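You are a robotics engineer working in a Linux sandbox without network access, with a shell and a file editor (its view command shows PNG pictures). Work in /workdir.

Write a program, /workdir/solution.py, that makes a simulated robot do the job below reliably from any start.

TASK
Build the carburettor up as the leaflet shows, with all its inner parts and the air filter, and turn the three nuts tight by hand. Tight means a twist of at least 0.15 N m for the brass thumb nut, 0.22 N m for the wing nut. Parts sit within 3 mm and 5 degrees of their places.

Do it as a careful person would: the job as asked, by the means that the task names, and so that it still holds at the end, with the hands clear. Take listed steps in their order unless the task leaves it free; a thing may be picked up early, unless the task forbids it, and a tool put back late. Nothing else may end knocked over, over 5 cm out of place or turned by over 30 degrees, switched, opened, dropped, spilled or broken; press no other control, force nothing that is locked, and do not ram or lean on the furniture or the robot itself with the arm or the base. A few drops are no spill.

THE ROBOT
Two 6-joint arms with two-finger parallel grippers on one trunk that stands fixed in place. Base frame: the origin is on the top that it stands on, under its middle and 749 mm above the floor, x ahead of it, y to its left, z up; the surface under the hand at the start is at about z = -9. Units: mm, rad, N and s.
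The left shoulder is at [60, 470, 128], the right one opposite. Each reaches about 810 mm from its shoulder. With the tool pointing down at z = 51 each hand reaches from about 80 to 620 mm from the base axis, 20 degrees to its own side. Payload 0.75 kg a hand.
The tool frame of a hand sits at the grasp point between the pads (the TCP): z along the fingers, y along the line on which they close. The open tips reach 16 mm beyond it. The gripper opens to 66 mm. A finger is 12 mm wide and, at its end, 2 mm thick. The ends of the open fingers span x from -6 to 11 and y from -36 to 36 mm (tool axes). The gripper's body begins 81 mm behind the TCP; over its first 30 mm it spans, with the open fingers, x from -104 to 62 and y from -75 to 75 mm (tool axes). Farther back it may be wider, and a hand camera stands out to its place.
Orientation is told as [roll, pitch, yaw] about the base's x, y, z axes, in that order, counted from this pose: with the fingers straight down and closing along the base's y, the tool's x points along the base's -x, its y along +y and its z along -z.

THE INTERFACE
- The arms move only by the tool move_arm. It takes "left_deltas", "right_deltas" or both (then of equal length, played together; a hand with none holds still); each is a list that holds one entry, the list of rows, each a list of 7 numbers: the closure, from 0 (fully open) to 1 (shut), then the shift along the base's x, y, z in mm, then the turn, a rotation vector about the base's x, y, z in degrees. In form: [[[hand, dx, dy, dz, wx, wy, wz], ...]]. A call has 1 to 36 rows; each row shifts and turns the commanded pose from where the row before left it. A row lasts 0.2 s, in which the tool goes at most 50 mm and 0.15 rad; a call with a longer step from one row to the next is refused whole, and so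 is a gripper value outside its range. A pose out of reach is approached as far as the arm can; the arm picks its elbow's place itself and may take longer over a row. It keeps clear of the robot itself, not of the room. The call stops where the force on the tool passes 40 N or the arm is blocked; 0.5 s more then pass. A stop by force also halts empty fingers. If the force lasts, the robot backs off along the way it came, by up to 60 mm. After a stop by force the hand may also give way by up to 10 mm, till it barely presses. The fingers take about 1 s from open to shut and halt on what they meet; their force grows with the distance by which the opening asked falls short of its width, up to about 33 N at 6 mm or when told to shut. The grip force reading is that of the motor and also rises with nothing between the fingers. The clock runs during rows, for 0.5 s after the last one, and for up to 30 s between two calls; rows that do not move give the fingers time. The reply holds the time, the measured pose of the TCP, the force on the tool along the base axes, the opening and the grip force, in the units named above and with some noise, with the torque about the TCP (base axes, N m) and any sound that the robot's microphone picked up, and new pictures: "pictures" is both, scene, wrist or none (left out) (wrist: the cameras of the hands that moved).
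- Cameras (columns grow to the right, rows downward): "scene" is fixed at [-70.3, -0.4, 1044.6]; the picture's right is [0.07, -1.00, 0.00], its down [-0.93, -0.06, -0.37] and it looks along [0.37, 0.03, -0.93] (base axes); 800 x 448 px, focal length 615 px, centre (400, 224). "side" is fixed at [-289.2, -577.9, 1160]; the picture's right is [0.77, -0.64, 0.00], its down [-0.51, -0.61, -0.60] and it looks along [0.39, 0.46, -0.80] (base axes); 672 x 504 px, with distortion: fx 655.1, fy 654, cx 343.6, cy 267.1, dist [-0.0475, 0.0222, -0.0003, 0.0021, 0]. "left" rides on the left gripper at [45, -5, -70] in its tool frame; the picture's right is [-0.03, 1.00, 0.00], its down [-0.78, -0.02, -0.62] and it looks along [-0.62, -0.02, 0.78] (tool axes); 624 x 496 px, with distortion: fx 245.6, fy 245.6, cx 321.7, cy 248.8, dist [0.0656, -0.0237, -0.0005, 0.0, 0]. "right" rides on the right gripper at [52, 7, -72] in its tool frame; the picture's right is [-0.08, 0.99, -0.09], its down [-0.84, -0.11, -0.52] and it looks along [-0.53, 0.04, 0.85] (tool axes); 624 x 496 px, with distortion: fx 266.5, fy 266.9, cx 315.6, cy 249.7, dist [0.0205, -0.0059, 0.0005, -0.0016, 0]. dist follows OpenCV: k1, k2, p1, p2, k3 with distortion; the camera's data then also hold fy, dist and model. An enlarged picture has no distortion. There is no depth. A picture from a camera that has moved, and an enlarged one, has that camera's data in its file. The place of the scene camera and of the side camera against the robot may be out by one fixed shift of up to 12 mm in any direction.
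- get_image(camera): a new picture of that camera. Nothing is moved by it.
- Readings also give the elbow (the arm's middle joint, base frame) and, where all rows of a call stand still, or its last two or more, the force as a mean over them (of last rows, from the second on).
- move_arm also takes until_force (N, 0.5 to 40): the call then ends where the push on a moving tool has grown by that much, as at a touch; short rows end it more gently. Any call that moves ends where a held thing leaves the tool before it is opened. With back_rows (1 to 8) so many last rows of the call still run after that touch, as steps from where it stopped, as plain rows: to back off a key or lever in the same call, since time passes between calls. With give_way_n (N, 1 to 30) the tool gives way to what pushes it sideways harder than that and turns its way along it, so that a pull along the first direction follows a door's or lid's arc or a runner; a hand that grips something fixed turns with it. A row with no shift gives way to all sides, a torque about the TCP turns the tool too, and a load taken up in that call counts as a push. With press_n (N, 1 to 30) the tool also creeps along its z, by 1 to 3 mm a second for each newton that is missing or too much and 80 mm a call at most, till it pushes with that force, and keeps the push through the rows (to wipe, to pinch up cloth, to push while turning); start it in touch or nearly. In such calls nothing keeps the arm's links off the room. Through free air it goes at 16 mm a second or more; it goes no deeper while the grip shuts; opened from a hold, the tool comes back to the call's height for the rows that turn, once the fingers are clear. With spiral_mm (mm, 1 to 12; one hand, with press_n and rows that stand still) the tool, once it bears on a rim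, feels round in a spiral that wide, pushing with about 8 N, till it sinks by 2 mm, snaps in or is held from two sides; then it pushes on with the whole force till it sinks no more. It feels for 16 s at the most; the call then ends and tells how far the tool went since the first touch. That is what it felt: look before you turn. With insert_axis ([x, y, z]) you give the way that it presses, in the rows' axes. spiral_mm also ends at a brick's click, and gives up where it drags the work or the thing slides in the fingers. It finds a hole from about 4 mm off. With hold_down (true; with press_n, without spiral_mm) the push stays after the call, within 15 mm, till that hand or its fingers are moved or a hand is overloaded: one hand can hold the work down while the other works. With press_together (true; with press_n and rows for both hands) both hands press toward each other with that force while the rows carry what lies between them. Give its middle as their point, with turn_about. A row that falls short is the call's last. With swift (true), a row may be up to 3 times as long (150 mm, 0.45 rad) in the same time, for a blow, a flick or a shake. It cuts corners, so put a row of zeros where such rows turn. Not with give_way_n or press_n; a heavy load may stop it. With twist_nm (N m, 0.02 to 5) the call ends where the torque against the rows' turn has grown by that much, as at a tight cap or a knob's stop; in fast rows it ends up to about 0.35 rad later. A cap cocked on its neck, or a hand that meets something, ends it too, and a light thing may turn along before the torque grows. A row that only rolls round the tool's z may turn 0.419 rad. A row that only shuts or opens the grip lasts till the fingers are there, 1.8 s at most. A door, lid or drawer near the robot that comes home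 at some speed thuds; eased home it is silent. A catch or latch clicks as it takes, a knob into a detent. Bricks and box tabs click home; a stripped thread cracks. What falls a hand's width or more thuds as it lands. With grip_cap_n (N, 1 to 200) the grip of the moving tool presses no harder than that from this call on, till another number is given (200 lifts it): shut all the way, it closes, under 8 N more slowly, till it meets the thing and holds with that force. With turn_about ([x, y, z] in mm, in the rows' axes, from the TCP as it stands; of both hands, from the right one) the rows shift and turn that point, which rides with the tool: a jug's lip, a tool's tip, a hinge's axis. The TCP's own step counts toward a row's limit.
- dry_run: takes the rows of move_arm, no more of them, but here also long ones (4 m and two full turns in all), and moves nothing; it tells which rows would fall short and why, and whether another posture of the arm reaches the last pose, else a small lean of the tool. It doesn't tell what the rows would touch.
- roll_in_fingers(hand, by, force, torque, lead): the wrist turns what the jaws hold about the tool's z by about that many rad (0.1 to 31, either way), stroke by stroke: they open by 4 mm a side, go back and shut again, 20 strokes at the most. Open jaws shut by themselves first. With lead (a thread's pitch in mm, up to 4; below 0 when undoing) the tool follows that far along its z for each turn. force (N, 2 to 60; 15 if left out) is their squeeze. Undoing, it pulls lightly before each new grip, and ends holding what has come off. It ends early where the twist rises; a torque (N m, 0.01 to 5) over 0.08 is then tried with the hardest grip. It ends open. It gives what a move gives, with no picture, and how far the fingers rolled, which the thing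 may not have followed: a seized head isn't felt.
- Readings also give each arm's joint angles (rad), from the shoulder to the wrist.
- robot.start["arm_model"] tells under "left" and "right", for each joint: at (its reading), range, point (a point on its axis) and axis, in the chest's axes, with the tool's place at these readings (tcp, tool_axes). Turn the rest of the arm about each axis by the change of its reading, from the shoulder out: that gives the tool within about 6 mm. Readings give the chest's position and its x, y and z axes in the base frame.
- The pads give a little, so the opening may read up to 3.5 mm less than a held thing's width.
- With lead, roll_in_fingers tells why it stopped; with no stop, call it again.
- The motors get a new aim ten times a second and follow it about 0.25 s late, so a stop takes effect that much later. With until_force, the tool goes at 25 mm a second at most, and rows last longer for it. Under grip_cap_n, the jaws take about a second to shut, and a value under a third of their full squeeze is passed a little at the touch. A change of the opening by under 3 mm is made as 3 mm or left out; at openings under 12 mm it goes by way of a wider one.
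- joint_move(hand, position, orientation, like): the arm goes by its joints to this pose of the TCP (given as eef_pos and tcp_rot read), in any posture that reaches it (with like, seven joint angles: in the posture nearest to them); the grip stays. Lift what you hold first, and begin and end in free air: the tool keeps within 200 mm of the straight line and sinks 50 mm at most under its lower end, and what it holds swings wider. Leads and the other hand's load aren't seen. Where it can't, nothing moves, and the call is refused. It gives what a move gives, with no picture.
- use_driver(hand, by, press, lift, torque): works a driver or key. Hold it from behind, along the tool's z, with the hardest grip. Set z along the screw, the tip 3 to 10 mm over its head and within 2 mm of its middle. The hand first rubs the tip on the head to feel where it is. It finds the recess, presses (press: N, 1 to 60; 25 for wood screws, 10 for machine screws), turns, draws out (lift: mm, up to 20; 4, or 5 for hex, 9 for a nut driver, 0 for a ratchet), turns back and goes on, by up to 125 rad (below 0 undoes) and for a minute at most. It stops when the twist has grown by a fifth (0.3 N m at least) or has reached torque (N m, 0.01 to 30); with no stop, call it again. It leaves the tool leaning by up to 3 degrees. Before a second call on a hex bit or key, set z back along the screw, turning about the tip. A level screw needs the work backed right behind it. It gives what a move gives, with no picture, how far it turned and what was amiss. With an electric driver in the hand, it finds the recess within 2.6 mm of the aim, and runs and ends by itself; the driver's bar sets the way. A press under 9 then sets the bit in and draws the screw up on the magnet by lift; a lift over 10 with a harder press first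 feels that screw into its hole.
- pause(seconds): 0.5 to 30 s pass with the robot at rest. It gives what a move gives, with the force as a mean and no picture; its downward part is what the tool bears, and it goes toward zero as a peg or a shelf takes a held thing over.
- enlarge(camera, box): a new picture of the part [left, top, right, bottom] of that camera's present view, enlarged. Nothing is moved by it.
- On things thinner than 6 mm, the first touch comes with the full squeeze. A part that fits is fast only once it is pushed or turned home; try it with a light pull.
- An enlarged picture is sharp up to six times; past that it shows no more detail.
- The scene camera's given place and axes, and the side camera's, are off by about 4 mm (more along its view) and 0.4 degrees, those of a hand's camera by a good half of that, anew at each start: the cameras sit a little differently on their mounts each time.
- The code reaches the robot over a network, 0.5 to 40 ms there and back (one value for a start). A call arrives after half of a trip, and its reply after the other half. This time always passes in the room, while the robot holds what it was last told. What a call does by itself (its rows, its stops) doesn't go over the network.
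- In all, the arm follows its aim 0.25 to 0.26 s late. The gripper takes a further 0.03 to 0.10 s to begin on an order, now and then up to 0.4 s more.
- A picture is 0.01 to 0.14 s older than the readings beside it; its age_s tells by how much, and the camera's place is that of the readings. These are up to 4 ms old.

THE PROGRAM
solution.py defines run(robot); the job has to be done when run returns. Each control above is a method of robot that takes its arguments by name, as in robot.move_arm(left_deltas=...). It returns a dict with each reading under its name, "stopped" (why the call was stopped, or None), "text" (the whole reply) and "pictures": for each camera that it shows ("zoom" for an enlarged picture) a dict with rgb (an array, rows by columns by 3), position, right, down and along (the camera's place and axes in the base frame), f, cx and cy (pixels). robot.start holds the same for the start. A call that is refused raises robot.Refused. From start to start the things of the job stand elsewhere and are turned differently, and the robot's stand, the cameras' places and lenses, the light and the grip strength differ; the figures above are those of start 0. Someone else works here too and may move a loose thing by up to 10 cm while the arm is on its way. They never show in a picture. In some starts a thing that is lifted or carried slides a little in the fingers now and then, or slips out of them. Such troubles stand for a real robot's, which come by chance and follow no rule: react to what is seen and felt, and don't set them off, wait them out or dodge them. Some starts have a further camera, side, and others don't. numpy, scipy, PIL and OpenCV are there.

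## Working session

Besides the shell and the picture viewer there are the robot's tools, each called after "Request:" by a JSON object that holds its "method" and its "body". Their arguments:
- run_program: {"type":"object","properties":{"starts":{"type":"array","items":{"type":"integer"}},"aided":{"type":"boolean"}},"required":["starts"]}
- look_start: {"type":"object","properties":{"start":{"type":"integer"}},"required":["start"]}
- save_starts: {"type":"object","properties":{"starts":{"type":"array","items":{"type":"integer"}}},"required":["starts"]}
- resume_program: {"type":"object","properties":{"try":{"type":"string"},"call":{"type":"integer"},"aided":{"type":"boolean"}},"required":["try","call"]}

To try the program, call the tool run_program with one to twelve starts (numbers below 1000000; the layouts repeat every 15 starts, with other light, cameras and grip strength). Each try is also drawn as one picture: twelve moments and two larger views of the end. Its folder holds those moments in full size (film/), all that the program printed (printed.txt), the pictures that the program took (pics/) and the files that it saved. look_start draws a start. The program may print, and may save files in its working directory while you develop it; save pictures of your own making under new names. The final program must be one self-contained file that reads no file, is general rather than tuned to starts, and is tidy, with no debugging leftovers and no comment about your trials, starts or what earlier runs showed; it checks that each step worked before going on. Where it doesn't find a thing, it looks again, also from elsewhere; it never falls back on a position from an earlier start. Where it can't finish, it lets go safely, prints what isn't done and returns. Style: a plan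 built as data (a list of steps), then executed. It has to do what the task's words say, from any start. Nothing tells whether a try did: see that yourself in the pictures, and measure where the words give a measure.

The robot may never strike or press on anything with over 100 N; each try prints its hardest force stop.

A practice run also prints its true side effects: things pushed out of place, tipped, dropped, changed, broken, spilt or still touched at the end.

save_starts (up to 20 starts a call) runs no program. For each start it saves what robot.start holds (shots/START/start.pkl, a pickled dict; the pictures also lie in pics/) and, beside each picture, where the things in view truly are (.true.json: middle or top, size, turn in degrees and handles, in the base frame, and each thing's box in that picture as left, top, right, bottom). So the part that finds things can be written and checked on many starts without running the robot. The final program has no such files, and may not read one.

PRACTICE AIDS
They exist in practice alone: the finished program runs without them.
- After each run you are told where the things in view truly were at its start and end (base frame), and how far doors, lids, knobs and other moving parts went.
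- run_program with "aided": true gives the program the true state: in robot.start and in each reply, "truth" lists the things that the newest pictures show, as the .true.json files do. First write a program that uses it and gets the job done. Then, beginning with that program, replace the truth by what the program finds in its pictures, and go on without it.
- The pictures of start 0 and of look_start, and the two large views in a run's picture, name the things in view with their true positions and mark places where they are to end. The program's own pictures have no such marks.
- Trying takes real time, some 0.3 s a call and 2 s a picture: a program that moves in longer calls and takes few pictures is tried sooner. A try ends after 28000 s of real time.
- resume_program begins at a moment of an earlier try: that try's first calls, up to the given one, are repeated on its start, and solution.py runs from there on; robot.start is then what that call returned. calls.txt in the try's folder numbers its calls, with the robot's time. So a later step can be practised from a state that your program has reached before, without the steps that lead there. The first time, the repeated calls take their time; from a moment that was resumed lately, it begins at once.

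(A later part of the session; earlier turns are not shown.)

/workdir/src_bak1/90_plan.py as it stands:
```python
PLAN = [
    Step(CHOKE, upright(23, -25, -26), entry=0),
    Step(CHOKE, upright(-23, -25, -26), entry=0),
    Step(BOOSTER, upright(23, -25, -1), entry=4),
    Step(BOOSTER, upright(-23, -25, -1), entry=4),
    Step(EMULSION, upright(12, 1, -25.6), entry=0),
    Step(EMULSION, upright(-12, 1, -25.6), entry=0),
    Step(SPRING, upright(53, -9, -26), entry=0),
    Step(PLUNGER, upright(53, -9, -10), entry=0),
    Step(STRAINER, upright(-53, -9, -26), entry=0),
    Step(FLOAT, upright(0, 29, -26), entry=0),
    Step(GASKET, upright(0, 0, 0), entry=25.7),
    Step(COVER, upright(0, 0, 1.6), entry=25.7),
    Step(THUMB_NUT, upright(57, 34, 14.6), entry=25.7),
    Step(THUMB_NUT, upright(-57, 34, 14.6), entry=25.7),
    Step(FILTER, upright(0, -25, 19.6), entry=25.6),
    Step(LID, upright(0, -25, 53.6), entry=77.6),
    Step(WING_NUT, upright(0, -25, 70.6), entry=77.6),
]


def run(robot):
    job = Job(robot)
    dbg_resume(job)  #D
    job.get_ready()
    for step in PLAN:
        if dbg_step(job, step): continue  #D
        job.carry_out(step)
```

```bash
cd /workdir && cat src/40_calibration.py src/50_arm.py
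```

```text
# ---------------------------------------------------------------------------------------------
# Calibration: where the body, the cameras and the hands truly are
# ---------------------------------------------------------------------------------------------

UNKNOWNS = {
    "body": [30, 30, 20, 0, 0, 0.1],
    "scale": [0.03, 0, 0, 0, 0, 0],
    **{name: [8, 8, 8, 0.006, 0.006, 0.006] for name in ("scene", "side")},
    **{side: [3, 2.5, 3.5, 0.004, 0.004, 0.004] for side in SHOULDERS},
    **{side + " joints": [0.015, 0.015, 0.015, 0.04, 0.04, 0.04] for side in SHOULDERS},
}
PLAY = 0.001
USUAL_SCALE = 0.96


@dataclass
class Sighting:
    """The body (at scale 1) or a camera's own fingers, in that camera's frame."""
    camera: str
    seen: np.ndarray
    noise: np.ndarray
    joints: np.ndarray
    moment: int
    fingers: bool
    slopes: np.ndarray = None


class Calibration:
    """Least squares over all sightings for the UNKNOWNS, with a Gaussian process for the play."""

    def __init__(self, start):
        self.mounts = {name: camera_pose(data) for name, data in start["pictures"].items()}
        for side in SHOULDERS:
            self.mounts[side] = inverse(read_pose(start, side)) @ self.mounts[side]
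        self.prior = np.concatenate(list(UNKNOWNS.values())) ** 2
        self.begin(pose())

    def begin(self, body):
        self.first_body, self.sightings = body, []
        self.state, self.spread, self.pulls = np.zeros(len(self.prior)), np.diag(self.prior), np.zeros((0, 6))

    def value(self, name, state=None):
        first = 6 * list(UNKNOWNS).index(name)
        return (self.state if state is None else state)[..., first:first + 6]

    @property
    def body(self):
        return nudged(self.first_body, self.value("body"))

    @property
    def scale(self):
        return USUAL_SCALE + self.value("scale")[0]

    def mount(self, camera):
        """A fixed camera in the base frame, a hand's camera in the tool's frame."""
        return nudged(self.mounts[camera], self.value(camera))

    def likeness(self, side, joints, moment):
        """How far each sighting shares its play with this posture at this moment."""
        return np.array([(one.camera == side) * (0.25 * (one.moment == moment) + 0.75 * np.exp(
            -norm(one.joints - joints) / 1.5 - abs(one.moment - moment) / 40)) for one in self.sightings])

    def offsets(self, side, joints, moment):
        """True minus read joint angles."""
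        play = self.likeness(side, joints, moment) @ self.pulls
        return self.value(side + " joints") + PLAY * play

    def error(self, sighting):
        camera = self.mount(sighting.camera)
        if sighting.fingers:
            return difference(camera @ sighting.seen, pose())
        if sighting.camera in SHOULDERS:
            joints = sighting.joints + self.value(sighting.camera + " joints")
            camera = tool_at(sighting.camera, joints) @ camera
        return difference(camera @ scaled(sighting.seen, self.scale), self.body)

    def play_slopes(self, sighting):
        if sighting.camera not in SHOULDERS:
            return np.zeros((6, 6))
        return self.value(sighting.camera + " joints", sighting.slopes) * PLAY

    def add(self, camera, picture, found, joints=np.zeros(6), moment=0, fingers=False):
        """Takes in a fit, unless it contradicts what is known."""
        seen = scaled(inverse(picture.frame) @ found.frame, 1 if fingers else 1 / self.scale)
        floor = [0.1] * 3 + ([0.02] * 3 if fingers else [0.002, 0.002, 0.001])
        new = Sighting(camera, seen, found.spread + np.diag(floor) ** 2, joints, moment, fingers)
        state, error, errors = self.state, self.error(new), []
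        for step in np.eye(len(state)):
            self.state = state + 1e-5 * step
            errors.append(self.error(new))
        self.state, new.slopes = state, (errors - error).T / 1e-5
        play = self.play_slopes(new)
        expected = new.slopes @ self.spread @ new.slopes.T + play @ play.T + new.noise
        self.surprise = error @ np.linalg.solve(expected, error)  #D
        if error @ np.linalg.solve(expected, error) > 45:
            return False
        self.sightings = self.sightings[:30] + self.sightings[30:][-30:] + [new]
        self.solve()
        return True

    def solve(self):
        slopes = np.vstack([one.slopes for one in self.sightings])
        play = np.vstack([self.play_slopes(one) for one in self.sightings])
        alike = [self.likeness(one.camera, one.joints, one.moment) for one in self.sightings]
        gain = (slopes * self.prior).T
        weights = np.linalg.inv(slopes @ gain + play @ play.T * np.kron(alike, np.ones((6, 6)))
                                + block_diag(*[one.noise for one in self.sightings]))
        for _ in range(3):
            errors = np.concatenate([self.error(one) for one in self.sightings])
            pulls = weights @ (slopes @ self.state - errors)
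            self.state = gain @ pulls
        self.evidence = np.linalg.slogdet(weights)[1] - pulls @ (slopes @ self.state - errors)  #D
        self.spread = np.diag(self.prior) - gain @ weights @ gain.T
        self.pulls = (play * pulls[:, None]).reshape(-1, 6, 6).sum(1)


# ---------------------------------------------------------------------------------------------
# One arm. Its joints sag, and friction holds each of them until the command leads it by some
# slack. So moves are planned for the joints, and each command is given the lead that it needs.
# ---------------------------------------------------------------------------------------------

WIDE_OPEN = 66.0
FAST, SLOW, CREEP = 34.0, 8.0, 3.0
DOWN = [0, 0, -1]
FINGERTIP = np.array([3.4, 0, 16])

# What makes up the lead: usual values and their deviations, in thousandths.
LEAD_TERMS = {
    "aim": ([0] * 6, [3000, 3000, 7000, 12, 12, 8]),
    "rest": ([0, 4, 11.4, 0, 0, 0], [1, 3, 3, 1, 1, 1]),
    "slack": ([2, 14, 7, 2.3, 3.5, 2], [1, 4, 2, 1, 1.2, 1]),
    "sag": ([0, -58, -59, -60, -60, 0], [0, 12, 5, 20, 20, 0]),
    "load": ([0, -40, -60, -150, -150, 0], [0, 30, 40, 100, 100, 0]),
}


class Mishap(Exception):
    """Something did not go as it should; the step may be tried again."""


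class Lead:
    """How far each joint's command has to lead it: a linear model under a Kalman filter."""

    def __init__(self, side):
        usual, deviations = np.array(list(LEAD_TERMS.values())).transpose(1, 0, 2).reshape(2, -1) / 1000
        self.side, self.state, self.spread = side, usual, np.diag(deviations ** 2)

    def forget_aim(self, doubt):
        """The aim that the robot holds is now known only this well, from 0 (exactly) to 1."""
        self.state[:6] = self.spread[:6] = self.spread[:, :6] = 0
        self.spread[:6, :6] = np.diag(doubt * np.array(LEAD_TERMS["aim"][1]) / 1000) ** 2

    def terms(self, joints, way, weight):
        at_tips, levers = jacobian(self.side, joints), -jacobian(self.side, joints, (0, 0, -100))[2] / 1000
        friction = np.array([1, 0.2 + 2 * abs(levers[1]), 1, 1, 1, 1])
        return np.hstack([np.linalg.pinv(at_tips), np.eye(6), np.diag(way * friction), np.diag(levers),
                          np.diag(-weight * at_tips[2] / 1000)])

    def learn(self, terms, leads, noise, travelled):
        self.spread[6:12, 6:12] += np.eye(6) * 1e-6 * min(0.1 + 3 * travelled, 2)
        expected = terms @ self.spread @ terms.T + np.eye(len(leads)) * noise ** 2
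        gain = self.spread @ terms.T @ np.linalg.inv(expected)
        self.state = self.state + gain @ (leads - terms @ self.state)
        self.spread = self.spread - gain @ terms @ self.spread


class Arm:
    def __init__(self, robot, side, calibration):
        self.robot, self.side, self.calibration = robot, side, calibration
        self.read(robot.start)
        self.aim, self.lead, self.way = read_pose(robot.start, side), Lead(side), np.zeros(6)
        self.closure = float(np.clip(1 - self.gap / WIDE_OPEN, 0, 1))
        self.moment = 0
        self.load = None

    def read(self, reply):
        self.joints = joints_for(self.side, read_pose(reply, self.side))
        self.gap = reply[self.side + "_finger_gap"]

    def offsets(self, joints):
        return self.calibration.offsets(self.side, joints, self.moment)

    @property
    def tool(self):
        """Where the tool truly is."""
        return tool_at(self.side, self.joints + self.offsets(self.joints))

    def joints_at(self, tool):
        """What the joints read when the tool truly has this pose."""
        joints = joints_for(self.side, tool)
        return joints - self.offsets(joints - self.offsets(joints))

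    def after(self, reply, pressed=False):
        """Takes in the reply to a move. After a stop or a press the robot has an aim of its own."""
        self.read(reply)
        self.moment += 1
        dbg_reply(self, reply)  #D
        if pressed or reply["stopped"]:
            self.lead.forget_aim(1.0)
            self.aim, self.way = read_pose(reply, self.side) if pressed else self.easy_aim(), np.zeros(6)
        return reply

    def easy_aim(self):
        """The aim under which the arm stays where it is and pushes on nothing."""
        return tool_at(self.side, self.joints + self.lead.terms(self.joints, np.zeros(6), 0) @ self.lead.state)

    def fix_aim(self):
        """Rows only shift the aim; a move by the joints sets it, so that it is known exactly."""
        angles = Rotation.from_matrix((self.aim @ FINGERS_DOWN)[:3, :3]).as_euler("xyz")
        with suppress(self.robot.Refused):
            reply = self.robot.joint_move(hand=self.side, position=self.aim[:3, 3].tolist(),
                                          orientation=angles.tolist())
            self.lead.forget_aim(0.02)
            self.after(reply)

    def send(self, aims, **options):
        """Commands the aims one after the other, in rows that are short enough."""
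        rows = []
        for aim in aims:
            change = difference(aim, self.aim)
            rolls = norm(change[:3]) < 0.04 and norm(np.cross(change[3:], aim[:3, 2])) < 0.001
            for left in range(int(max(norm(change[:3]) / 48, norm(change[3:]) / (0.4 if rolls else 0.145))) + 1, 0, -1):
                shift, turn = (difference(aim, self.aim) / left).reshape(2, 3)
                shift, turn = shift.round(1), turn.round(4)
                rows.append([self.closure, *shift.tolist(), *(turn / DEG).tolist()])
                self.aim = nudged(self.aim, np.r_[shift, turn])
        for first in range(0, len(rows), 36):
            reply = self.robot.move_arm(**{self.side + "_deltas": [rows[first:first + 36]]}, **options)
            if self.after(reply, "press_n" in options)["stopped"]:
                break
        return reply

    def follow(self, path, careful=True, free=True):
        """Takes the joints along the path, a row for each entry. A free move touches nothing."""
        command, start, joints, aims = joints_for(self.side, self.aim), self.joints, self.joints, []
        weight, run = self.load.kind.weight if self.load else 0.0, np.zeros(6)
        for target in path:
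            moving = np.abs(target - joints) > 4e-4
            turning = moving & (np.sign(target - joints) != self.way)
            self.way = np.where(moving, np.sign(target - joints), self.way)
            terms = self.lead.terms(target, self.way, weight)
            lead, run = terms @ self.lead.state, run * ~turning + moving * np.abs(target - joints)
            if careful and turning.any():
                aims.append(tool_at(self.side, np.where(moving, joints + lead, command)))
            command, joints = np.where(moving, target + lead, command), np.where(moving, target, joints)
            aims.append(tool_at(self.side, command))
        reply = self.send(aims + aims[-1:])
        if reply["stopped"]:
            raise Mishap(f"the {self.side} arm was stopped: {reply['stopped']}")
        dbg("   follow", self.side[0], len(aims), "miss", difference(tool_at(self.side, self.joints), tool_at(self.side, joints))[:3], "q", 1e3 * (joints - self.joints), "way", self.way * (run > 0), "aim", self.lead.state[:6] * [1, 1, 1, 1e3, 1e3, 1e3], level=2)  #D
        dbg_data("follow", self.side, command, self.joints, self.way, run, weight, careful, free, self.lead.state.copy())  #D
        if free:
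            self.lead.learn(terms[run > 0.003], (command - self.joints)[run > 0.003],
                            0.002 if careful else 0.003, norm(joints - start))

    def slide(self, goal, step=SLOW, free=True):
        """Moves the tool in a straight line, by so many mm a row. Returns what is left to go."""
        start = self.tool
        change, offsets = difference(goal, start), self.offsets(self.joints)
        count = int(max(norm(change[:3]), 150 * norm(change[3:])) / step) + 1
        self.follow([joints_for(self.side, nudged(start, change * (k + 1) / count)) - offsets
                     for k in range(count)], free=free)
        return difference(goal, tool_at(self.side, self.joints + offsets))

    def rise(self, height, step=SLOW, free=True):
        return self.slide(raised(self.tool, height), step, free)

    def run_up(self, goal):
        """A change of posture that lifts the tool off the goal and in which every joint takes part."""
        joints = joints_for(self.side, goal)

        def enough(change):
            return np.sign(change + 0.001) * np.maximum(np.abs(change), 0.007)

        change = enough(joints_for(self.side, raised(goal, 7)) - joints)
        slopes = jacobian(self.side, joints, (0, 0, 25))[:2]
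        change[3:5] -= np.linalg.solve(slopes[:, 3:5], slopes @ change)
        return enough(change)

    def settle(self, goal, within):
        """Brings the tool to the goal. Short steps stick, so each try starts afresh from above."""
        target, back = self.joints_at(goal), self.run_up(goal)
        if norm(difference(goal, self.tool)[:3]) > 15:
            self.slide(raised(goal, 7), 1.5 * SLOW)
        for attempt in range(5):
            self.follow([target + share * back for share in (1, 1, 0.66, 0.33, 0)])
            left = difference(tool_at(self.side, target), tool_at(self.side, self.joints))
            if max(norm(left[:2]), abs(left[2]) / 3) < within * (1 + attempt / 4):
                break
        dbg("  settled", attempt + 1, left[:3], level=2)  #D

    def press(self, force, **options):
        """Presses straight down, and eases off again."""
        self.send([self.aim] * 12, press_n=force, insert_axis=DOWN, **options)
        dbg("  pressed", force, options, self.tool[:3, 3])  #D
        self.send([self.aim] * 8, press_n=1, insert_axis=DOWN)

    def relax(self):
        self.way = np.zeros(6)
        self.send([self.easy_aim()])

    def roll(self, angle, step=0.39, **options):
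        """Turns the tool about its own axis. Returns the torque that opposes a clockwise turn."""
        turns = np.linspace(0, angle, int(abs(angle) / step) + 2)[1:]
        reply = self.send([self.aim @ upright(yaw=turn) for turn in turns], **options)
        self.way[5] = 0
        return -self.tool[:3, 2] @ reply[self.side + "_ft_torque"]

    def holds(self, width):
        return width - 4.5 < self.gap < width + 2.5

    def open_to(self, gap):
        self.closure = float(np.clip(1 - gap / WIDE_OPEN, 0, 1))
        self.send([self.aim])

    def shut(self, squeeze):
        self.closure = 1.0
        self.send([self.aim] * 3, grip_cap_n=squeeze)
```

```bash
cd /workdir && cat src/60_bench.py src/70_planning.py
```

```text
# ---------------------------------------------------------------------------------------------
# The bench: what stands where, and the looks that tell it
# ---------------------------------------------------------------------------------------------

SURE, POSSIBLE = 0.55, 0.25
STOCK = {FILTER: 1, LID: 1, GASKET: 1, COVER: 1, RACK: 1, BOOSTER: 2, CHOKE: 2, STRAINER: 1,
         THUMB_NUT: 2, FLOAT: 1, WING_NUT: 1}
POLE = Solid([tube(-20, 45, 55), tube(0, 700, 32)])
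ARM_BASE = Solid([Prism(-20, 12, Outline(150, 102, x=-48)), tube(0, 85, 72), tube(0, 170, 50)])
BULK = Solid([Prism(-200, -81, Outline(83, 75, x=-21)), Prism(-100, -56, Outline(24, 34, x=60)),
              Prism(-81, 16, Outline(22, 50, x=4))])


@dataclass(eq=False)
class Thing:
    """A loose part; the frame of one that is held is given in the tool's frame."""
    kind: Kind
    frame: np.ndarray
    likeness: float = 1.0
    grip: Grip = None


class Bench:
    def __init__(self, robot):
        self.robot = robot
        self.lenses = robot.start["pictures"]
        self.fixed = [name for name in ("scene", "side") if name in self.lenses]
        self.calibration = Calibration(robot.start)
        self.arms = {side: Arm(robot, side, self.calibration) for side in SHOULDERS}
        self.loose, self.seated = [], [(BODY, pose())]
        self.leaflet, self.bare_spots, self.solids = [], [], {}
        self.fixtures = [(POLE, pose())] + [(ARM_BASE, upright(*place[:2])) for place in SHOULDERS.values()]

    @property
    def body(self):
        return self.calibration.body

    @property
    def scale(self):
        return round(self.calibration.scale, 3)

    @property
    def level(self):
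        return self.body[2, 3] - BODY.levels[0] * self.scale

    def solid(self, kind):
        if (kind, self.scale) not in self.solids:
            self.solids[kind, self.scale] = Solid(kind.prisms, self.scale)
        return self.solids[kind, self.scale]

    @property
    def assembly(self):
        """The body with the parts that are seated, and its pose."""
        prisms = [prism for kind, frame in self.seated for prism in moved(kind.prisms, frame)]
        return Solid(prisms, self.scale), self.body

    def seat(self, step):
        return self.body @ scaled(dict(self.seated)[step.on] @ step.seat, self.scale)

    def middle(self, thing):
        return apply(thing.frame, self.solid(thing.kind).middle)

    def other(self, arm):
        return next(one for one in self.arms.values() if one is not arm)

    def obstacles(self, arm, but=None):
        things = [(self.solid(one.kind), one.frame) for one in self.loose if one is not but]
        return things + self.fixtures + self.leaflet + [self.assembly, (BULK, self.other(arm).tool)]

    # Pictures

    def camera_frame(self, camera):
        mount = self.calibration.mount(camera)
        return self.arms[camera].tool @ mount if camera in self.arms else mount

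    def enlarged(self, camera, corner, size):
        box = np.rint(np.r_[corner, corner + size]).astype(int).tolist()
        return self.robot.enlarge(camera=camera, box=box)["pictures"]["zoom"]

    def without_hands(self, picture):
        for arm in self.arms.values():
            for finger in apply(arm.tool, Hand(arm.gap).fingers):
                for section in range(3):
                    picture.mask(finger[section:section + 2].reshape(-1, 3))
        return picture

    def look(self, camera, point, radius):
        """An enlarged picture of what lies within the radius of the point."""
        whole = Picture(self.lenses[camera], self.camera_frame(camera))
        size = whole.size * np.clip(2 * radius * whole.pixels_per_mm(point) / whole.size[1], 1 / 6, 1)
        corner = np.clip(whole.project(point) - size / 2, 0, whole.size - size)
        return self.without_hands(Picture(self.enlarged(camera, corner, size), self.camera_frame(camera)))

    def overview(self, camera):
        """All that the camera sees, in one sharp picture."""
        size = np.array(self.lenses[camera]["rgb"].shape[1::-1])
        corners = (lattice((0.5, 0.5), (0.5, 0.5)) + 0.5) * (size - size / 2.8)
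        whole = self.enlarged(camera, 0 * size, size)
        tiles = [self.enlarged(camera, corner, size / 2.8) for corner in corners]
        return self.without_hands(Picture(stitched(whole, tiles), self.camera_frame(camera)))

    def body_in(self, picture, doubt, others):
        solid, body = self.assembly
        doubts = [doubt] * 3 + [doubt / 200] * 3
        frames = [body @ upright(yaw=yaw) for yaw, in lattice((doubt / 140, 0.04))]
        found = locate(solid, frames, [picture], 2 * doubt, doubts, others, step=max(1.0, doubt / 6))
        for reach in (8, 5, 3) if doubt > 3 else ():
            again = fit(solid, found.frame, [picture], doubts, reach, others)
            found = again if again.support > found.support - 0.02 else found
        return found

    def look_at_body(self, camera, point, radius, doubt=1.5, others=()):
        """A look in which the body is measured, for the calibration and for the camera's pose."""
        picture = self.look(camera, point, radius)
        found = self.body_in(picture, doubt, others)
        if found.support < 0.55:
            found = max(found, self.body_in(picture, doubt + 5, others), key=attrgetter("support"))
        solid, body = self.assembly  #D
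        dbg_pic(picture, [(solid, found.frame)], f"{camera} body {found.support:.2f} {difference(found.frame, body) * [1, 1, 1, 57, 57, 57]}", level=2)  #D
        if found.support < 0.35:
            return picture
        arm = self.arms.get(camera)
        if found.support > 0.6:
            self.calibration.add(camera, picture, found, *((arm.joints, arm.moment) if arm else ()))
            if self.calibration.surprise > 25: dbg("  surprise", camera, self.calibration.surprise)  #D
        picture.from_body = inverse(found.frame) @ picture.frame
        return picture

    def looks_at_body(self, cameras, point, radius, others=()):
        """Looks that are placed by the body in them; if none shows it, they keep their own poses."""
        pictures = [self.look_at_body(camera, point, radius, others=others) for camera in cameras]
        placed = [picture for picture in pictures if picture.from_body is not None]
        for picture in placed:
            picture.frame = self.body @ picture.from_body
        return placed or pictures

    def look_at_fingers(self, arm):
        """Ties a hand's camera to its fingers."""
        picture = self.look(arm.side, apply(arm.tool, (3, 0, 4)), 40)
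        picture.masked[:] = 0
        found = locate(Hand(arm.gap), [arm.tool], [picture], 5, [3] * 3 + [0.004] * 3, rise=6)
        dbg_pic(picture, [(Hand(arm.gap), found.frame)], f"fingers {found.support:.2f} {apply(inverse(arm.tool), found.frame[:3, 3])}")  #D
        return found.support > 0.45 and self.calibration.add(arm.side, picture, found, fingers=True)

    # Finding things

    def find_body(self, pictures):
        area = at_height(lattice((300, 2.5), (400, 2.5)) + (250, 0), -5)
        found = [one for picture in pictures for one in candidates(picture, BODY, USUAL_SCALE, area, 12)]
        score, frame = max(found, key=itemgetter(0), default=(0, None))
        dbg("body", score, frame[:3, 3], yaw_of(frame) / DEG)  #D
        if score > 0.35:
            self.calibration.begin(upright(*frame[:3, 3], yaw_of(frame)))
        return score > 0.35

    def find_leaflet(self, pictures):
        """The leaflet stands behind the body and leans back; its foot is where the paper begins."""
        xs, ys, feet = np.arange(-400, 400, 5.0), np.arange(140, 400, 5.0), []
        ground = raised(self.body, self.level - self.body[2, 3])
        grid = apply(ground, np.stack(np.meshgrid(xs, ys, [0]), -1))
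        for picture in pictures:
            paper = np.uint8(picture.share(grid, "paper") > 0.5)
            paper = cv2.morphologyEx(paper, cv2.MORPH_OPEN, np.ones((1, 41)), borderValue=0)
            rows = np.flatnonzero(paper.any(1))
            if len(rows) and rows[0] > 4:
                feet.append((ys[rows[0]] - 5, *xs[paper[rows[0]:rows[0] + 4].any(0)][[0, -1]]))
        if feet:
            foot, left, right = max(feet, key=lambda one: min(one[2] - one[1], 380) - one[0])
            board = Prism(0, 300, Outline((right - left) / 2 + 10, 60, y=60))
            self.leaflet = [(Solid([board]), ground @ pose(((left + right) / 2, foot, 0), (-20 * DEG, 0, 0)))]
        dbg("leaflet", feet)  #D

    def free_area(self, picture):
        """Points on the bench within reach that the picture shows."""
        area = at_height(lattice((400, 2.5), (640, 2.5)) + (200, 0), self.level)
        area = area[np.min([norm(area - place, axis=1) for place in SHOULDERS.values()], axis=0) < 640]
        area = area[picture.cells(picture.project(area))[2] & (norm(area[:, :2], axis=1) > 55)]
        for solid, frame in [(Solid([Prism(-60, 25, DECK)], self.scale), self.body)] + self.leaflet:
            area = area[~solid.hides(frame, picture, area + (0, 0, 20))]
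        return area

    def survey(self, pictures, kind, areas):
        """Where the pictures may show parts of this kind that aren't known yet, likeliest first."""
        found = []
        for picture, area in zip(pictures, areas):
            for thing in self.loose:
                if thing.likeness > SURE:
                    corner = self.solid(thing.kind).skin.max(0) - self.solid(thing.kind).middle
                    local = apply(inverse(thing.frame), area) - self.solid(thing.kind).middle
                    area = area[Outline(*corner[:2], corner[:2].min()).distance(local) > 2]
            found += [Thing(kind, frame, score) for score, frame in candidates(picture, kind, self.scale, area)]
        places = np.array([self.middle(thing) for thing in found])
        best = peaks([thing.likeness - POSSIBLE for thing in found], places, 6, self.solid(kind).radius)
        return [found[k] for k in best]

    def free_spots(self, radius):
        """Bare points of the bench with nothing within the radius."""
        things = [(self.solid(one.kind), one.frame) for one in self.loose] + self.fixtures + [self.assembly]
        distances = [solid.distance(frame, self.bare_spots) for solid, frame in things + self.leaflet]
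        return self.bare_spots[np.min(distances, axis=0) > radius]

    def take_stock(self, pictures):
        areas = [self.free_area(picture) for picture in pictures]
        for kind, count in STOCK.items():
            found = self.survey(pictures, kind, areas)
            dbg(kind.name, [(round(t.likeness, 2), self.middle(t).round()) for t in found[:count + 1]])  #D
            self.loose += found[:count]
            if kind is RACK and found:
                self.loose += [Thing(part, found[0].frame @ scaled(slot, self.scale)) for part, slot in RACK_SLOTS]
        spots = at_height(lattice((180, 15), (300, 15)) + (280, 0), self.level)
        discs = spots[:, None] + at_height(lattice((25, 5), (25, 5)), 0)
        self.bare_spots = spots[np.any([picture.share(discs, "green") > 0.95 for picture in pictures], axis=0)]
        self.bare_spots = self.free_spots(25)
        dbg("bare", len(self.bare_spots))  #D
        for picture in pictures: dbg_pic(picture, [(self.solid(t.kind), t.frame) for t in self.loose] + self.fixtures + self.leaflet, "stock")  #D


# ---------------------------------------------------------------------------------------------
# Planning: how to hold a part, where to look from and which way to go
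# ---------------------------------------------------------------------------------------------

NEVER = np.inf
RELEASE = 8.0
TILTS = np.array([0, -10, 10, -20, 20, -28, 28, -36, 36]) * DEG


def strain(side, tool):
    """The cost of a posture: it grows towards the ends of the joints and of the reach."""
    joints = joints_for(side, tool)
    margin = np.minimum(joints - JOINT_RANGE[0], JOINT_RANGE[1] - joints).min()
    span = norm(apply(tool, (0, 0, -199.8)) - SHOULDERS[side])
    if margin < 0.06 or span > 596:
        return NEVER
    return max(0, 0.25 - margin) * 12 + max(0, span - 555) / 15 + 0.05 * joints[5] ** 2 + 0.3 * joints[3] ** 2


def clearance(bench, obstacles, tools, gap, load=None):
    """The least distance, over these poses, of the hand and its load from obstacles and bench."""
    near = Hand(gap).finger_skin
    if load:
        near = np.r_[near, apply(load.frame, bench.solid(load.kind).skin)]
    points = np.r_[near, Hand.CAMERA, Hand.BODY]
    margins = np.tile(np.where(np.arange(len(points)) < len(near), 0.0, 8.0), len(tools))
    points = np.concatenate([apply(tool, points) for tool in tools])
    distances = [solid.distance(frame, points) for solid, frame in obstacles]
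    return (np.min(distances + [points[:, 2] - bench.level + 8], axis=0) - margins).min()


def crowding(distance, enough):
    return NEVER if distance < 0 else 3 * max(0, 1 - distance / enough) ** 2


def cheapest(options, further_cost):
    """The best of the (cost, option) pairs, once the costly further cost is added."""
    best = (NEVER, None)
    for cost, option in sorted(options, key=itemgetter(0)):
        if cost >= best[0]:
            break
        best = min(best, (cost + further_cost(option), option), key=itemgetter(0))
    return best


def holds(kind, scale):
    """The ways to hold a part: cost, grip and the tool's pose in the part's frame."""
    tip = pose((0 if kind.twist else -3.4, 0, -16))
    for grip in kind.grips:
        centred = grip.x == grip.y == 0 and kind.turns % 2 == 0
        for flip in (0,) if centred else (0, np.pi):
            for tilt in TILTS:
                pinch = scaled(upright(grip.x, grip.y, grip.z, grip.yaw + flip), scale)
                yield (grip.cost + 2 * abs(tilt), grip,
                       raised(pinch, 5 * abs(np.sin(tilt))) @ pose(turn=(0, tilt, 0)) @ FINGERS_DOWN @ tip)


def all_ways(frame, turns):
    return [frame @ upright(yaw=2 * np.pi * k / turns) for k in range(turns)]


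def hover_height(bench, kind, grip):
    """How far above its grip the open hand is clear of a part."""
    return bench.solid(kind).skin[:, 2].max() - grip.z * bench.scale + 22


def plan_pick(bench, thing, arm, grip, hold):
    """Cost and pose of the tool for taking the thing with this hold."""
    gap, above = grip.width * bench.scale + 2 * grip.room, hover_height(bench, thing.kind, grip)
    obstacles = bench.obstacles(arm, but=thing)[:-1]
    tools = [frame @ hold for frame in all_ways(thing.frame, thing.kind.turns)]
    return cheapest(
        [(max(strain(arm.side, tool), strain(arm.side, raised(tool, above + 30))), tool) for tool in tools],
        lambda tool: crowding(clearance(bench, obstacles, [tool, raised(tool, above)], gap) + 2, 14))


def release_height(bench, obstacles, tool, gap):
    """How far above this pose the fingers have to let go, and their clearance there."""
    for height in np.arange(0, 22, 1.5):
        distance = clearance(bench, obstacles, [raised(tool, height)], gap)
        if distance > 0.8:
            break
    return height, distance


def plan_place(bench, step, arm, grip, hold):
    """Cost and pose of the part, among those that look the same, for seating it with this hold."""
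    gap, above = grip.width * bench.scale + RELEASE, step.depth * bench.scale + 30
    kind, obstacles = step.kind, bench.obstacles(arm)[:-1]
    if kind.twist and lean_of(hold @ FINGERS_DOWN) > 8 * DEG:
        return NEVER, None

    def further_cost(frame):
        height, distance = release_height(bench, obstacles, frame @ hold, gap)
        return height / 2 + crowding(distance, 6)

    return cheapest([(max(strain(arm.side, frame @ hold), strain(arm.side, raised(frame @ hold, above))), frame)
                     for frame in all_ways(bench.seat(step), kind.turns)], further_cost)


def plan_grasp(bench, thing, onward):
    """Cost and the best arm, grip and pose of the tool; onward(arm, grip, hold) plans what follows."""
    best = (NEVER, None)
    for cost, grip, hold in sorted(holds(thing.kind, bench.scale), key=itemgetter(0)):
        for arm in bench.arms.values():
            picking, tool = plan_pick(bench, thing, arm, grip, hold) if cost < best[0] else (NEVER, None)
            if cost + picking < best[0]:
                best = min(best, (cost + picking + onward(arm, grip, hold)[0], (arm, grip, tool)), key=itemgetter(0))
    if thing in bench.loose: dbg("  plan", thing.kind.name, best[0], *((best[1][0].side, joints_for(best[1][0].side, best[1][2]), "tilt", lean_of(best[1][2] @ FINGERS_DOWN) / DEG) if best[1] else ()))  #D
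    return best


def stopovers(bench, step):
    """Where to set a part down for a better grip, each with the cost of going on from there."""
    solid = bench.solid(step.kind)
    spots = bench.free_spots(solid.radius + 18)
    nearness = 1 / np.max([norm(spots - place, axis=1) for place in SHOULDERS.values()], axis=0)
    things = (Thing(step.kind, pose(spots[k], bench.body[:3, :3]) @ way)
              for k in peaks(nearness, spots, 40, 45) for way in ways_round(step.kind, np.pi / 2))
    places = ((plan_grasp(bench, thing, partial(plan_place, bench, step))[0], thing) for thing in things)
    return list(islice((place for place in places if place[0] < NEVER), 10))


def plan_stopover(bench, places, arm, grip, hold):
    """Cost and pose of the tool for setting a part down at the best of these places."""
    cost, thing = cheapest(places, lambda one: plan_pick(bench, one, arm, grip, hold)[0])
    return cost, thing and plan_pick(bench, thing, arm, grip, hold)[1]


def viewpoint(point, heading, back, up, tilt):
    """The tool's pose with its camera so far behind and above the point, facing along heading."""
    return upright(*point, heading) @ pose((-back, 0, up), (0, -tilt, 0)) @ FINGERS_DOWN @ pose((-50, 0, 70))


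def heading_to(side, point):
    return np.arctan2(*(point - SHOULDERS[side])[1::-1])


def joint_path(side, corners):
    """Rows of joint angles along the straight pieces between these postures."""
    path = []
    for first, last in zip(corners, corners[1:]):
        tools = [tool_at(side, joints) for joints in np.linspace(first, last, 5)]
        changes = np.array([difference(b, a) for a, b in zip(tools, tools[1:])])
        rows = max(norm(changes[:, :3], axis=1).sum() / FAST, norm(changes[:, 3:], axis=1).sum() / 0.13)
        path += list(np.linspace(first, last, int(rows) + 2)[1:])
    return path


def lifted(side, joints, height, inward):
    """The posture with the tool at least so high and drawn towards the shoulder, or None."""
    tool = tool_at(side, joints)
    outward = unit((tool[:3, 3] - SHOULDERS[side]) * (1, 1, 0))
    for shift in np.r_[0, 20, -20, 40, -40, 70, -70, 100, -100] + inward:
        moved_tool = pose(-shift * outward) @ raised(tool, max(0.0, height - tool[2, 3]))
        if strain(side, moved_tool) < NEVER:
            return joints_for(side, moved_tool)
    return None


def plan_route(bench, arm, goal):
    """The clearance and the joint path of a way up, across and down to the goal."""
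    first, last = arm.joints + arm.offsets(arm.joints), joints_for(arm.side, goal)
    obstacles = bench.obstacles(arm)

    def room(postures):
        return clearance(bench, obstacles, [tool_at(arm.side, one) for one in postures], arm.gap, arm.load)

    at_ends = min(room([first]), room([last]), 12) - 3
    far = norm(goal[:2, 3] - arm.tool[:2, 3]) > 40
    best = (-NEVER, None)
    for inward in 0, 100, 200, -100:
        for height in 0, 100, 130, 160, 200, 250, 300:
            over = [lifted(arm.side, one, bench.level + max(height, 100 * far), inward) for one in (first, last)]
            up = [lifted(arm.side, one, bench.level + max(height, 100 * far), 0) for one in (first, last)]
            if any(one is None for one in over + up):
                continue
            across = [up[0], *over, up[1]] if inward else over
            spare = room(joint_path(arm.side, across) + across[:1]) - (22 if far else at_ends)
            path = joint_path(arm.side, [first, *across, last])
            if spare > best[0]:
                best = max(best, (min(spare, room(path) - at_ends), path), key=itemgetter(0))
            if best[0] >= 0:
                return best
    return best


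def travel(bench, arm, goal, route=None):
    spare, path = route or plan_route(bench, arm, goal)
    dbg("  travel", arm.side, goal[:3, 3], "spare", spare, "rows", len(path or ()), level=2 if spare >= 0 else 1)  #D
    if spare < -14:
        raise Mishap(f"the {arm.side} arm has no free way")
    offsets = np.linspace(arm.offsets(arm.joints), path[-1] - arm.joints_at(goal), len(path))
    arm.follow(path - offsets, careful=False)
```

```bash
cd /workdir && cat src/75_scout.py src/90_plan.py; cat build.py
```

```text
# ---------------------------------------------------------------------------------------------
# Scouting: moving the hands about to find the body and the parts
# ---------------------------------------------------------------------------------------------

PARKED = {"left": upright(300, 660, 290, 0.6) @ FINGERS_DOWN, "right": upright(300, -640, 290, -0.6) @ FINGERS_DOWN}
CALIBRATION_VIEWS = [(0, 130, 200, 0.3), (0, 45, 190, 0), (1.3, 45, 180, 0), (-1.3, 45, 180, 0), (0.7, 130, 150, 0.45)]


class Scout:
    def __init__(self, robot):
        self.robot, self.bench = robot, Bench(robot)

    def park(self, arm):
        if norm(difference(PARKED[arm.side], arm.tool)) > 40:
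            travel(self.bench, arm, PARKED[arm.side])

    def go(self, arm, goal, *later):
        """Takes an arm to the goal. The other one makes way for that, and for these later poses."""
        bench, other = self.bench, self.bench.other(arm)
        route = plan_route(bench, arm, goal)
        tools = [raised(tool, 30) for tool in (goal, *later)]
        if route[0] < 0 or clearance(bench, [(BULK, other.tool)], tools, WIDE_OPEN, arm.load) < 30:
            self.park(other)
            route = None
        travel(bench, arm, goal, route)

    def get_ready(self):
        bench = self.bench
        for arm in bench.arms.values():
            arm.follow(joint_path(arm.side, [arm.joints, lifted(arm.side, arm.joints, 290, 0),
                                             joints_for(arm.side, PARKED[arm.side])]), careful=False)
            arm.fix_aim()
        pictures = {camera: bench.overview(camera) for camera in bench.fixed}
        if not bench.find_body(pictures.values()):
            raise Mishap("the carburettor's body is not in sight")
        for camera in bench.fixed:
            bench.look_at_body(camera, bench.body[:3, 3], 100, doubt=12)
        bench.find_leaflet(pictures.values())
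        for arm in bench.arms.values():
            self.calibrate(arm)
            self.park(arm)
        dbg("calibrated", bench.body[:3, 3], yaw_of(bench.body) / DEG, "scale", 100 * bench.scale, "level", bench.level, len(bench.calibration.sightings), *[bench.calibration.value(s + " joints") / DEG for s in SHOULDERS])  #D
        for camera, picture in pictures.items():
            picture.frame = bench.camera_frame(camera)
        bench.find_leaflet(pictures.values())
        bench.take_stock(list(pictures.values()))

    def calibrate(self, arm):
        """Looks at the body from several sides, and at the fingers against it."""
        bench, fingers = self.bench, 0
        arm.open_to(WIDE_OPEN)
        for k, (turn, back, up, tilt) in enumerate(CALIBRATION_VIEWS):
            point = bench.body[:3, 3]
            heading = heading_to(arm.side, point)
            tools = [upright(*point, heading) @ pose(turn=(0, -lean, 0)) @ viewpoint((0, 0, 0), turn, back, up, tilt)
                     for lean in np.arange(0, 0.9, 0.1)]
            tools = [tool for tool in tools if strain(arm.side, tool) < 3
                     and clearance(bench, bench.obstacles(arm), [tool], WIDE_OPEN) > 25]
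            if not tools:
                continue
            travel(bench, arm, tools[0])
            bench.look_at_body(arm.side, point, 110 if k < 2 else 85, doubt=(18, 12, 8, 5, 5)[k])
            if fingers < 2:
                fingers += bench.look_at_fingers(arm)

    def hover(self, point, distance, turn=0.0):
        """Brings a free hand's camera to look down at the point from this far. Returns that arm."""
        bench = self.bench
        options = [(arm, viewpoint(point, heading_to(arm.side, point) + turn + extra,
                                   distance * np.sin(0.38 + tilt), distance * np.cos(0.38 + tilt), tilt),
                    4 * abs(tilt) + abs(extra))
                   for arm in bench.arms.values() if not arm.load
                   for extra in (0, 0.7, -0.7, 1.5, -1.5, 2.4, -2.4) for tilt in (0, 0.25, 0.5, -0.3)]
        obstacles = {arm: bench.obstacles(arm)[:-1] for arm in bench.arms.values()}
        cost, best = cheapest(
            [(cost + strain(arm.side, tool), (arm, tool)) for arm, tool, cost in options],
            lambda one: crowding(clearance(bench, obstacles[one[0]], [one[1]], WIDE_OPEN) - 15, 20))
        if cost == NEVER:
            return None
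        arm, tool = best
        arm.closure = 0.0
        self.go(arm, tool)
        return arm

    def views(self, near):
        """Pictures to search in: around the point, from the fixed cameras, then all over the bench."""
        bench = self.bench
        first = [] if near is None else [(np.r_[near[:2], bench.level], turn) for turn in (0, 1.2)]
        sweep = sorted(at_height(lattice((150, 150), (450, 150)) + (270, 0), bench.level),
                       key=lambda point: point[1] if near is None else norm(point - near))
        for point, turn in first + [(None, 0)] + [(point, 0) for point in sweep]:
            if point is None:
                for arm in bench.arms.values():
                    self.park(arm)
                yield [bench.overview(camera) for camera in bench.fixed]
            elif arm := self.hover(point, 270, turn):
                yield [bench.look(arm.side, point, 140)]

    def confirm(self, thing):
        """Looks closely at what may be a part, and corrects its pose and likeness."""
        bench, radius = self.bench, self.bench.solid(thing.kind).radius
        point = bench.middle(thing)
        arm = self.hover(point, 160 + radius) or self.hover(point, 270)
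        if not arm:
            return False
        picture = bench.look(arm.side, point, radius + 45)
        area = at_height(lattice((25, 1.5), (25, 1.5)) + point[:2], bench.level)
        thing.likeness, thing.frame = max(candidates(picture, thing.kind, bench.scale, area, 3),
                                          key=itemgetter(0), default=(0, thing.frame))
        dbg_pic(picture, [(bench.solid(thing.kind), thing.frame)], f"confirm {thing.kind.name} {thing.likeness:.2f} {thing.frame[:3, 3]}")  #D
        return thing.likeness > 0.45

    def search(self, kind, near):
        bench = self.bench
        for pictures in self.views(near):
            found = bench.survey(pictures, kind, [bench.free_area(picture) for picture in pictures])
            for picture in pictures: dbg_pic(picture, [(bench.solid(kind), t.frame) for t in found], f"search {[round(t.likeness, 2) for t in found]}")  #D
            for thing in found[:3]:
                if self.confirm(thing):
                    bench.loose.append(thing)
                    return thing
        raise Mishap(f"the {kind.name} is nowhere to be seen")


PLAN = [
    Step(CHOKE, on=BODY, seat=upright(23, -25, -26), depth=26),
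    Step(CHOKE, on=BODY, seat=upright(-23, -25, -26), depth=26),
    Step(BOOSTER, on=BODY, seat=upright(23, -25, -1), depth=5),
    Step(BOOSTER, on=BODY, seat=upright(-23, -25, -1), depth=5),
    Step(EMULSION, on=BODY, seat=upright(12, 1, -26), depth=26),
    Step(EMULSION, on=BODY, seat=upright(-12, 1, -26), depth=26),
    Step(SPRING, on=BODY, seat=upright(53, -9, -26), depth=26),
    Step(PLUNGER, on=BODY, seat=upright(53, -9, -10), depth=10),
    Step(STRAINER, on=BODY, seat=upright(-53, -9, -26), depth=26),
    Step(FLOAT, on=BODY, seat=upright(0, 29, -26), depth=26),
    Step(GASKET, on=BODY, seat=upright(0, 0, 0), depth=25.7),
    Step(COVER, on=BODY, seat=upright(0, 0, 1.6), depth=24.1),
    Step(THUMB_NUT, on=BODY, seat=upright(57, 34, 13.5), depth=12.2),
    Step(THUMB_NUT, on=BODY, seat=upright(-57, 34, 13.5), depth=12.2),
    Step(FILTER, on=COVER, seat=upright(0, -25, 17), depth=5),
    Step(LID, on=COVER, seat=upright(0, -25, 50.5), depth=25.7),
    Step(WING_NUT, on=COVER, seat=upright(0, -25, 67.3), depth=8.9),
]


def run(robot):
    job, steps = Job(robot), list(PLAN)
    if dbg_resume(job): Job.get_ready = lambda self: None  #D
    steps = steps[FIRST:]  #D
    try:
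        job.get_ready()
        while steps:
            if dbg_step(job, steps[0]): return  #D
            if not job.carry_out(steps[0]):
                break
            steps.pop(0)
        job.clear_hands()
    except Mishap as mishap:
        print(f"Trouble: {mishap}.")
    print("Not done: " + ", ".join(step.kind.name for step in steps) + "." if steps else "The carburettor is built up.")
    dbg("RESULT", len(steps), "left")  #D
#!/usr/bin/env python
"""build.py [first last [run-to-resume]] | final"""
import glob,sys,re
src=''.join(open(f).read() for f in sorted(glob.glob('/workdir/src/[1-9]*.py')))
a=sys.argv[1:]
if a[:1]==['final']:
    src=''.join(l for l in src.splitlines(True) if not l.rstrip().endswith('#D'))
else:
    first,last=(int(a[0]),int(a[1])) if a else (0,16); aims='None'
    if len(a)>2:
        L=open(f'/workdir/runs/{a[2]}/log.txt').read().splitlines()
        k=[i for i,l in enumerate(L) if f'|STEP {first} ' in l][0]
        import os,base64,zlib
        f=f'/workdir/runs/{a[2]}/state{first}.pkl'
        if os.path.exists(f): aims=repr(base64.b64encode(zlib.compress(open(f,'rb').read())).decode())
        n=len(open(f'/workdir/runs/{a[2]}/calls.txt').read().splitlines()); total=int(L[-1].split('|')[1])
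        print('resume at call',int(L[k].split('|')[1])+n-total)
    src+=f'\nFIRST, LAST, STATE = {first}, {last}, {aims}\n'+open('/workdir/dev/debug.py').read()
compile(src,'solution.py','exec'); open('/workdir/solution.py','w').write(src); print(len(src.splitlines()),'lines')
```

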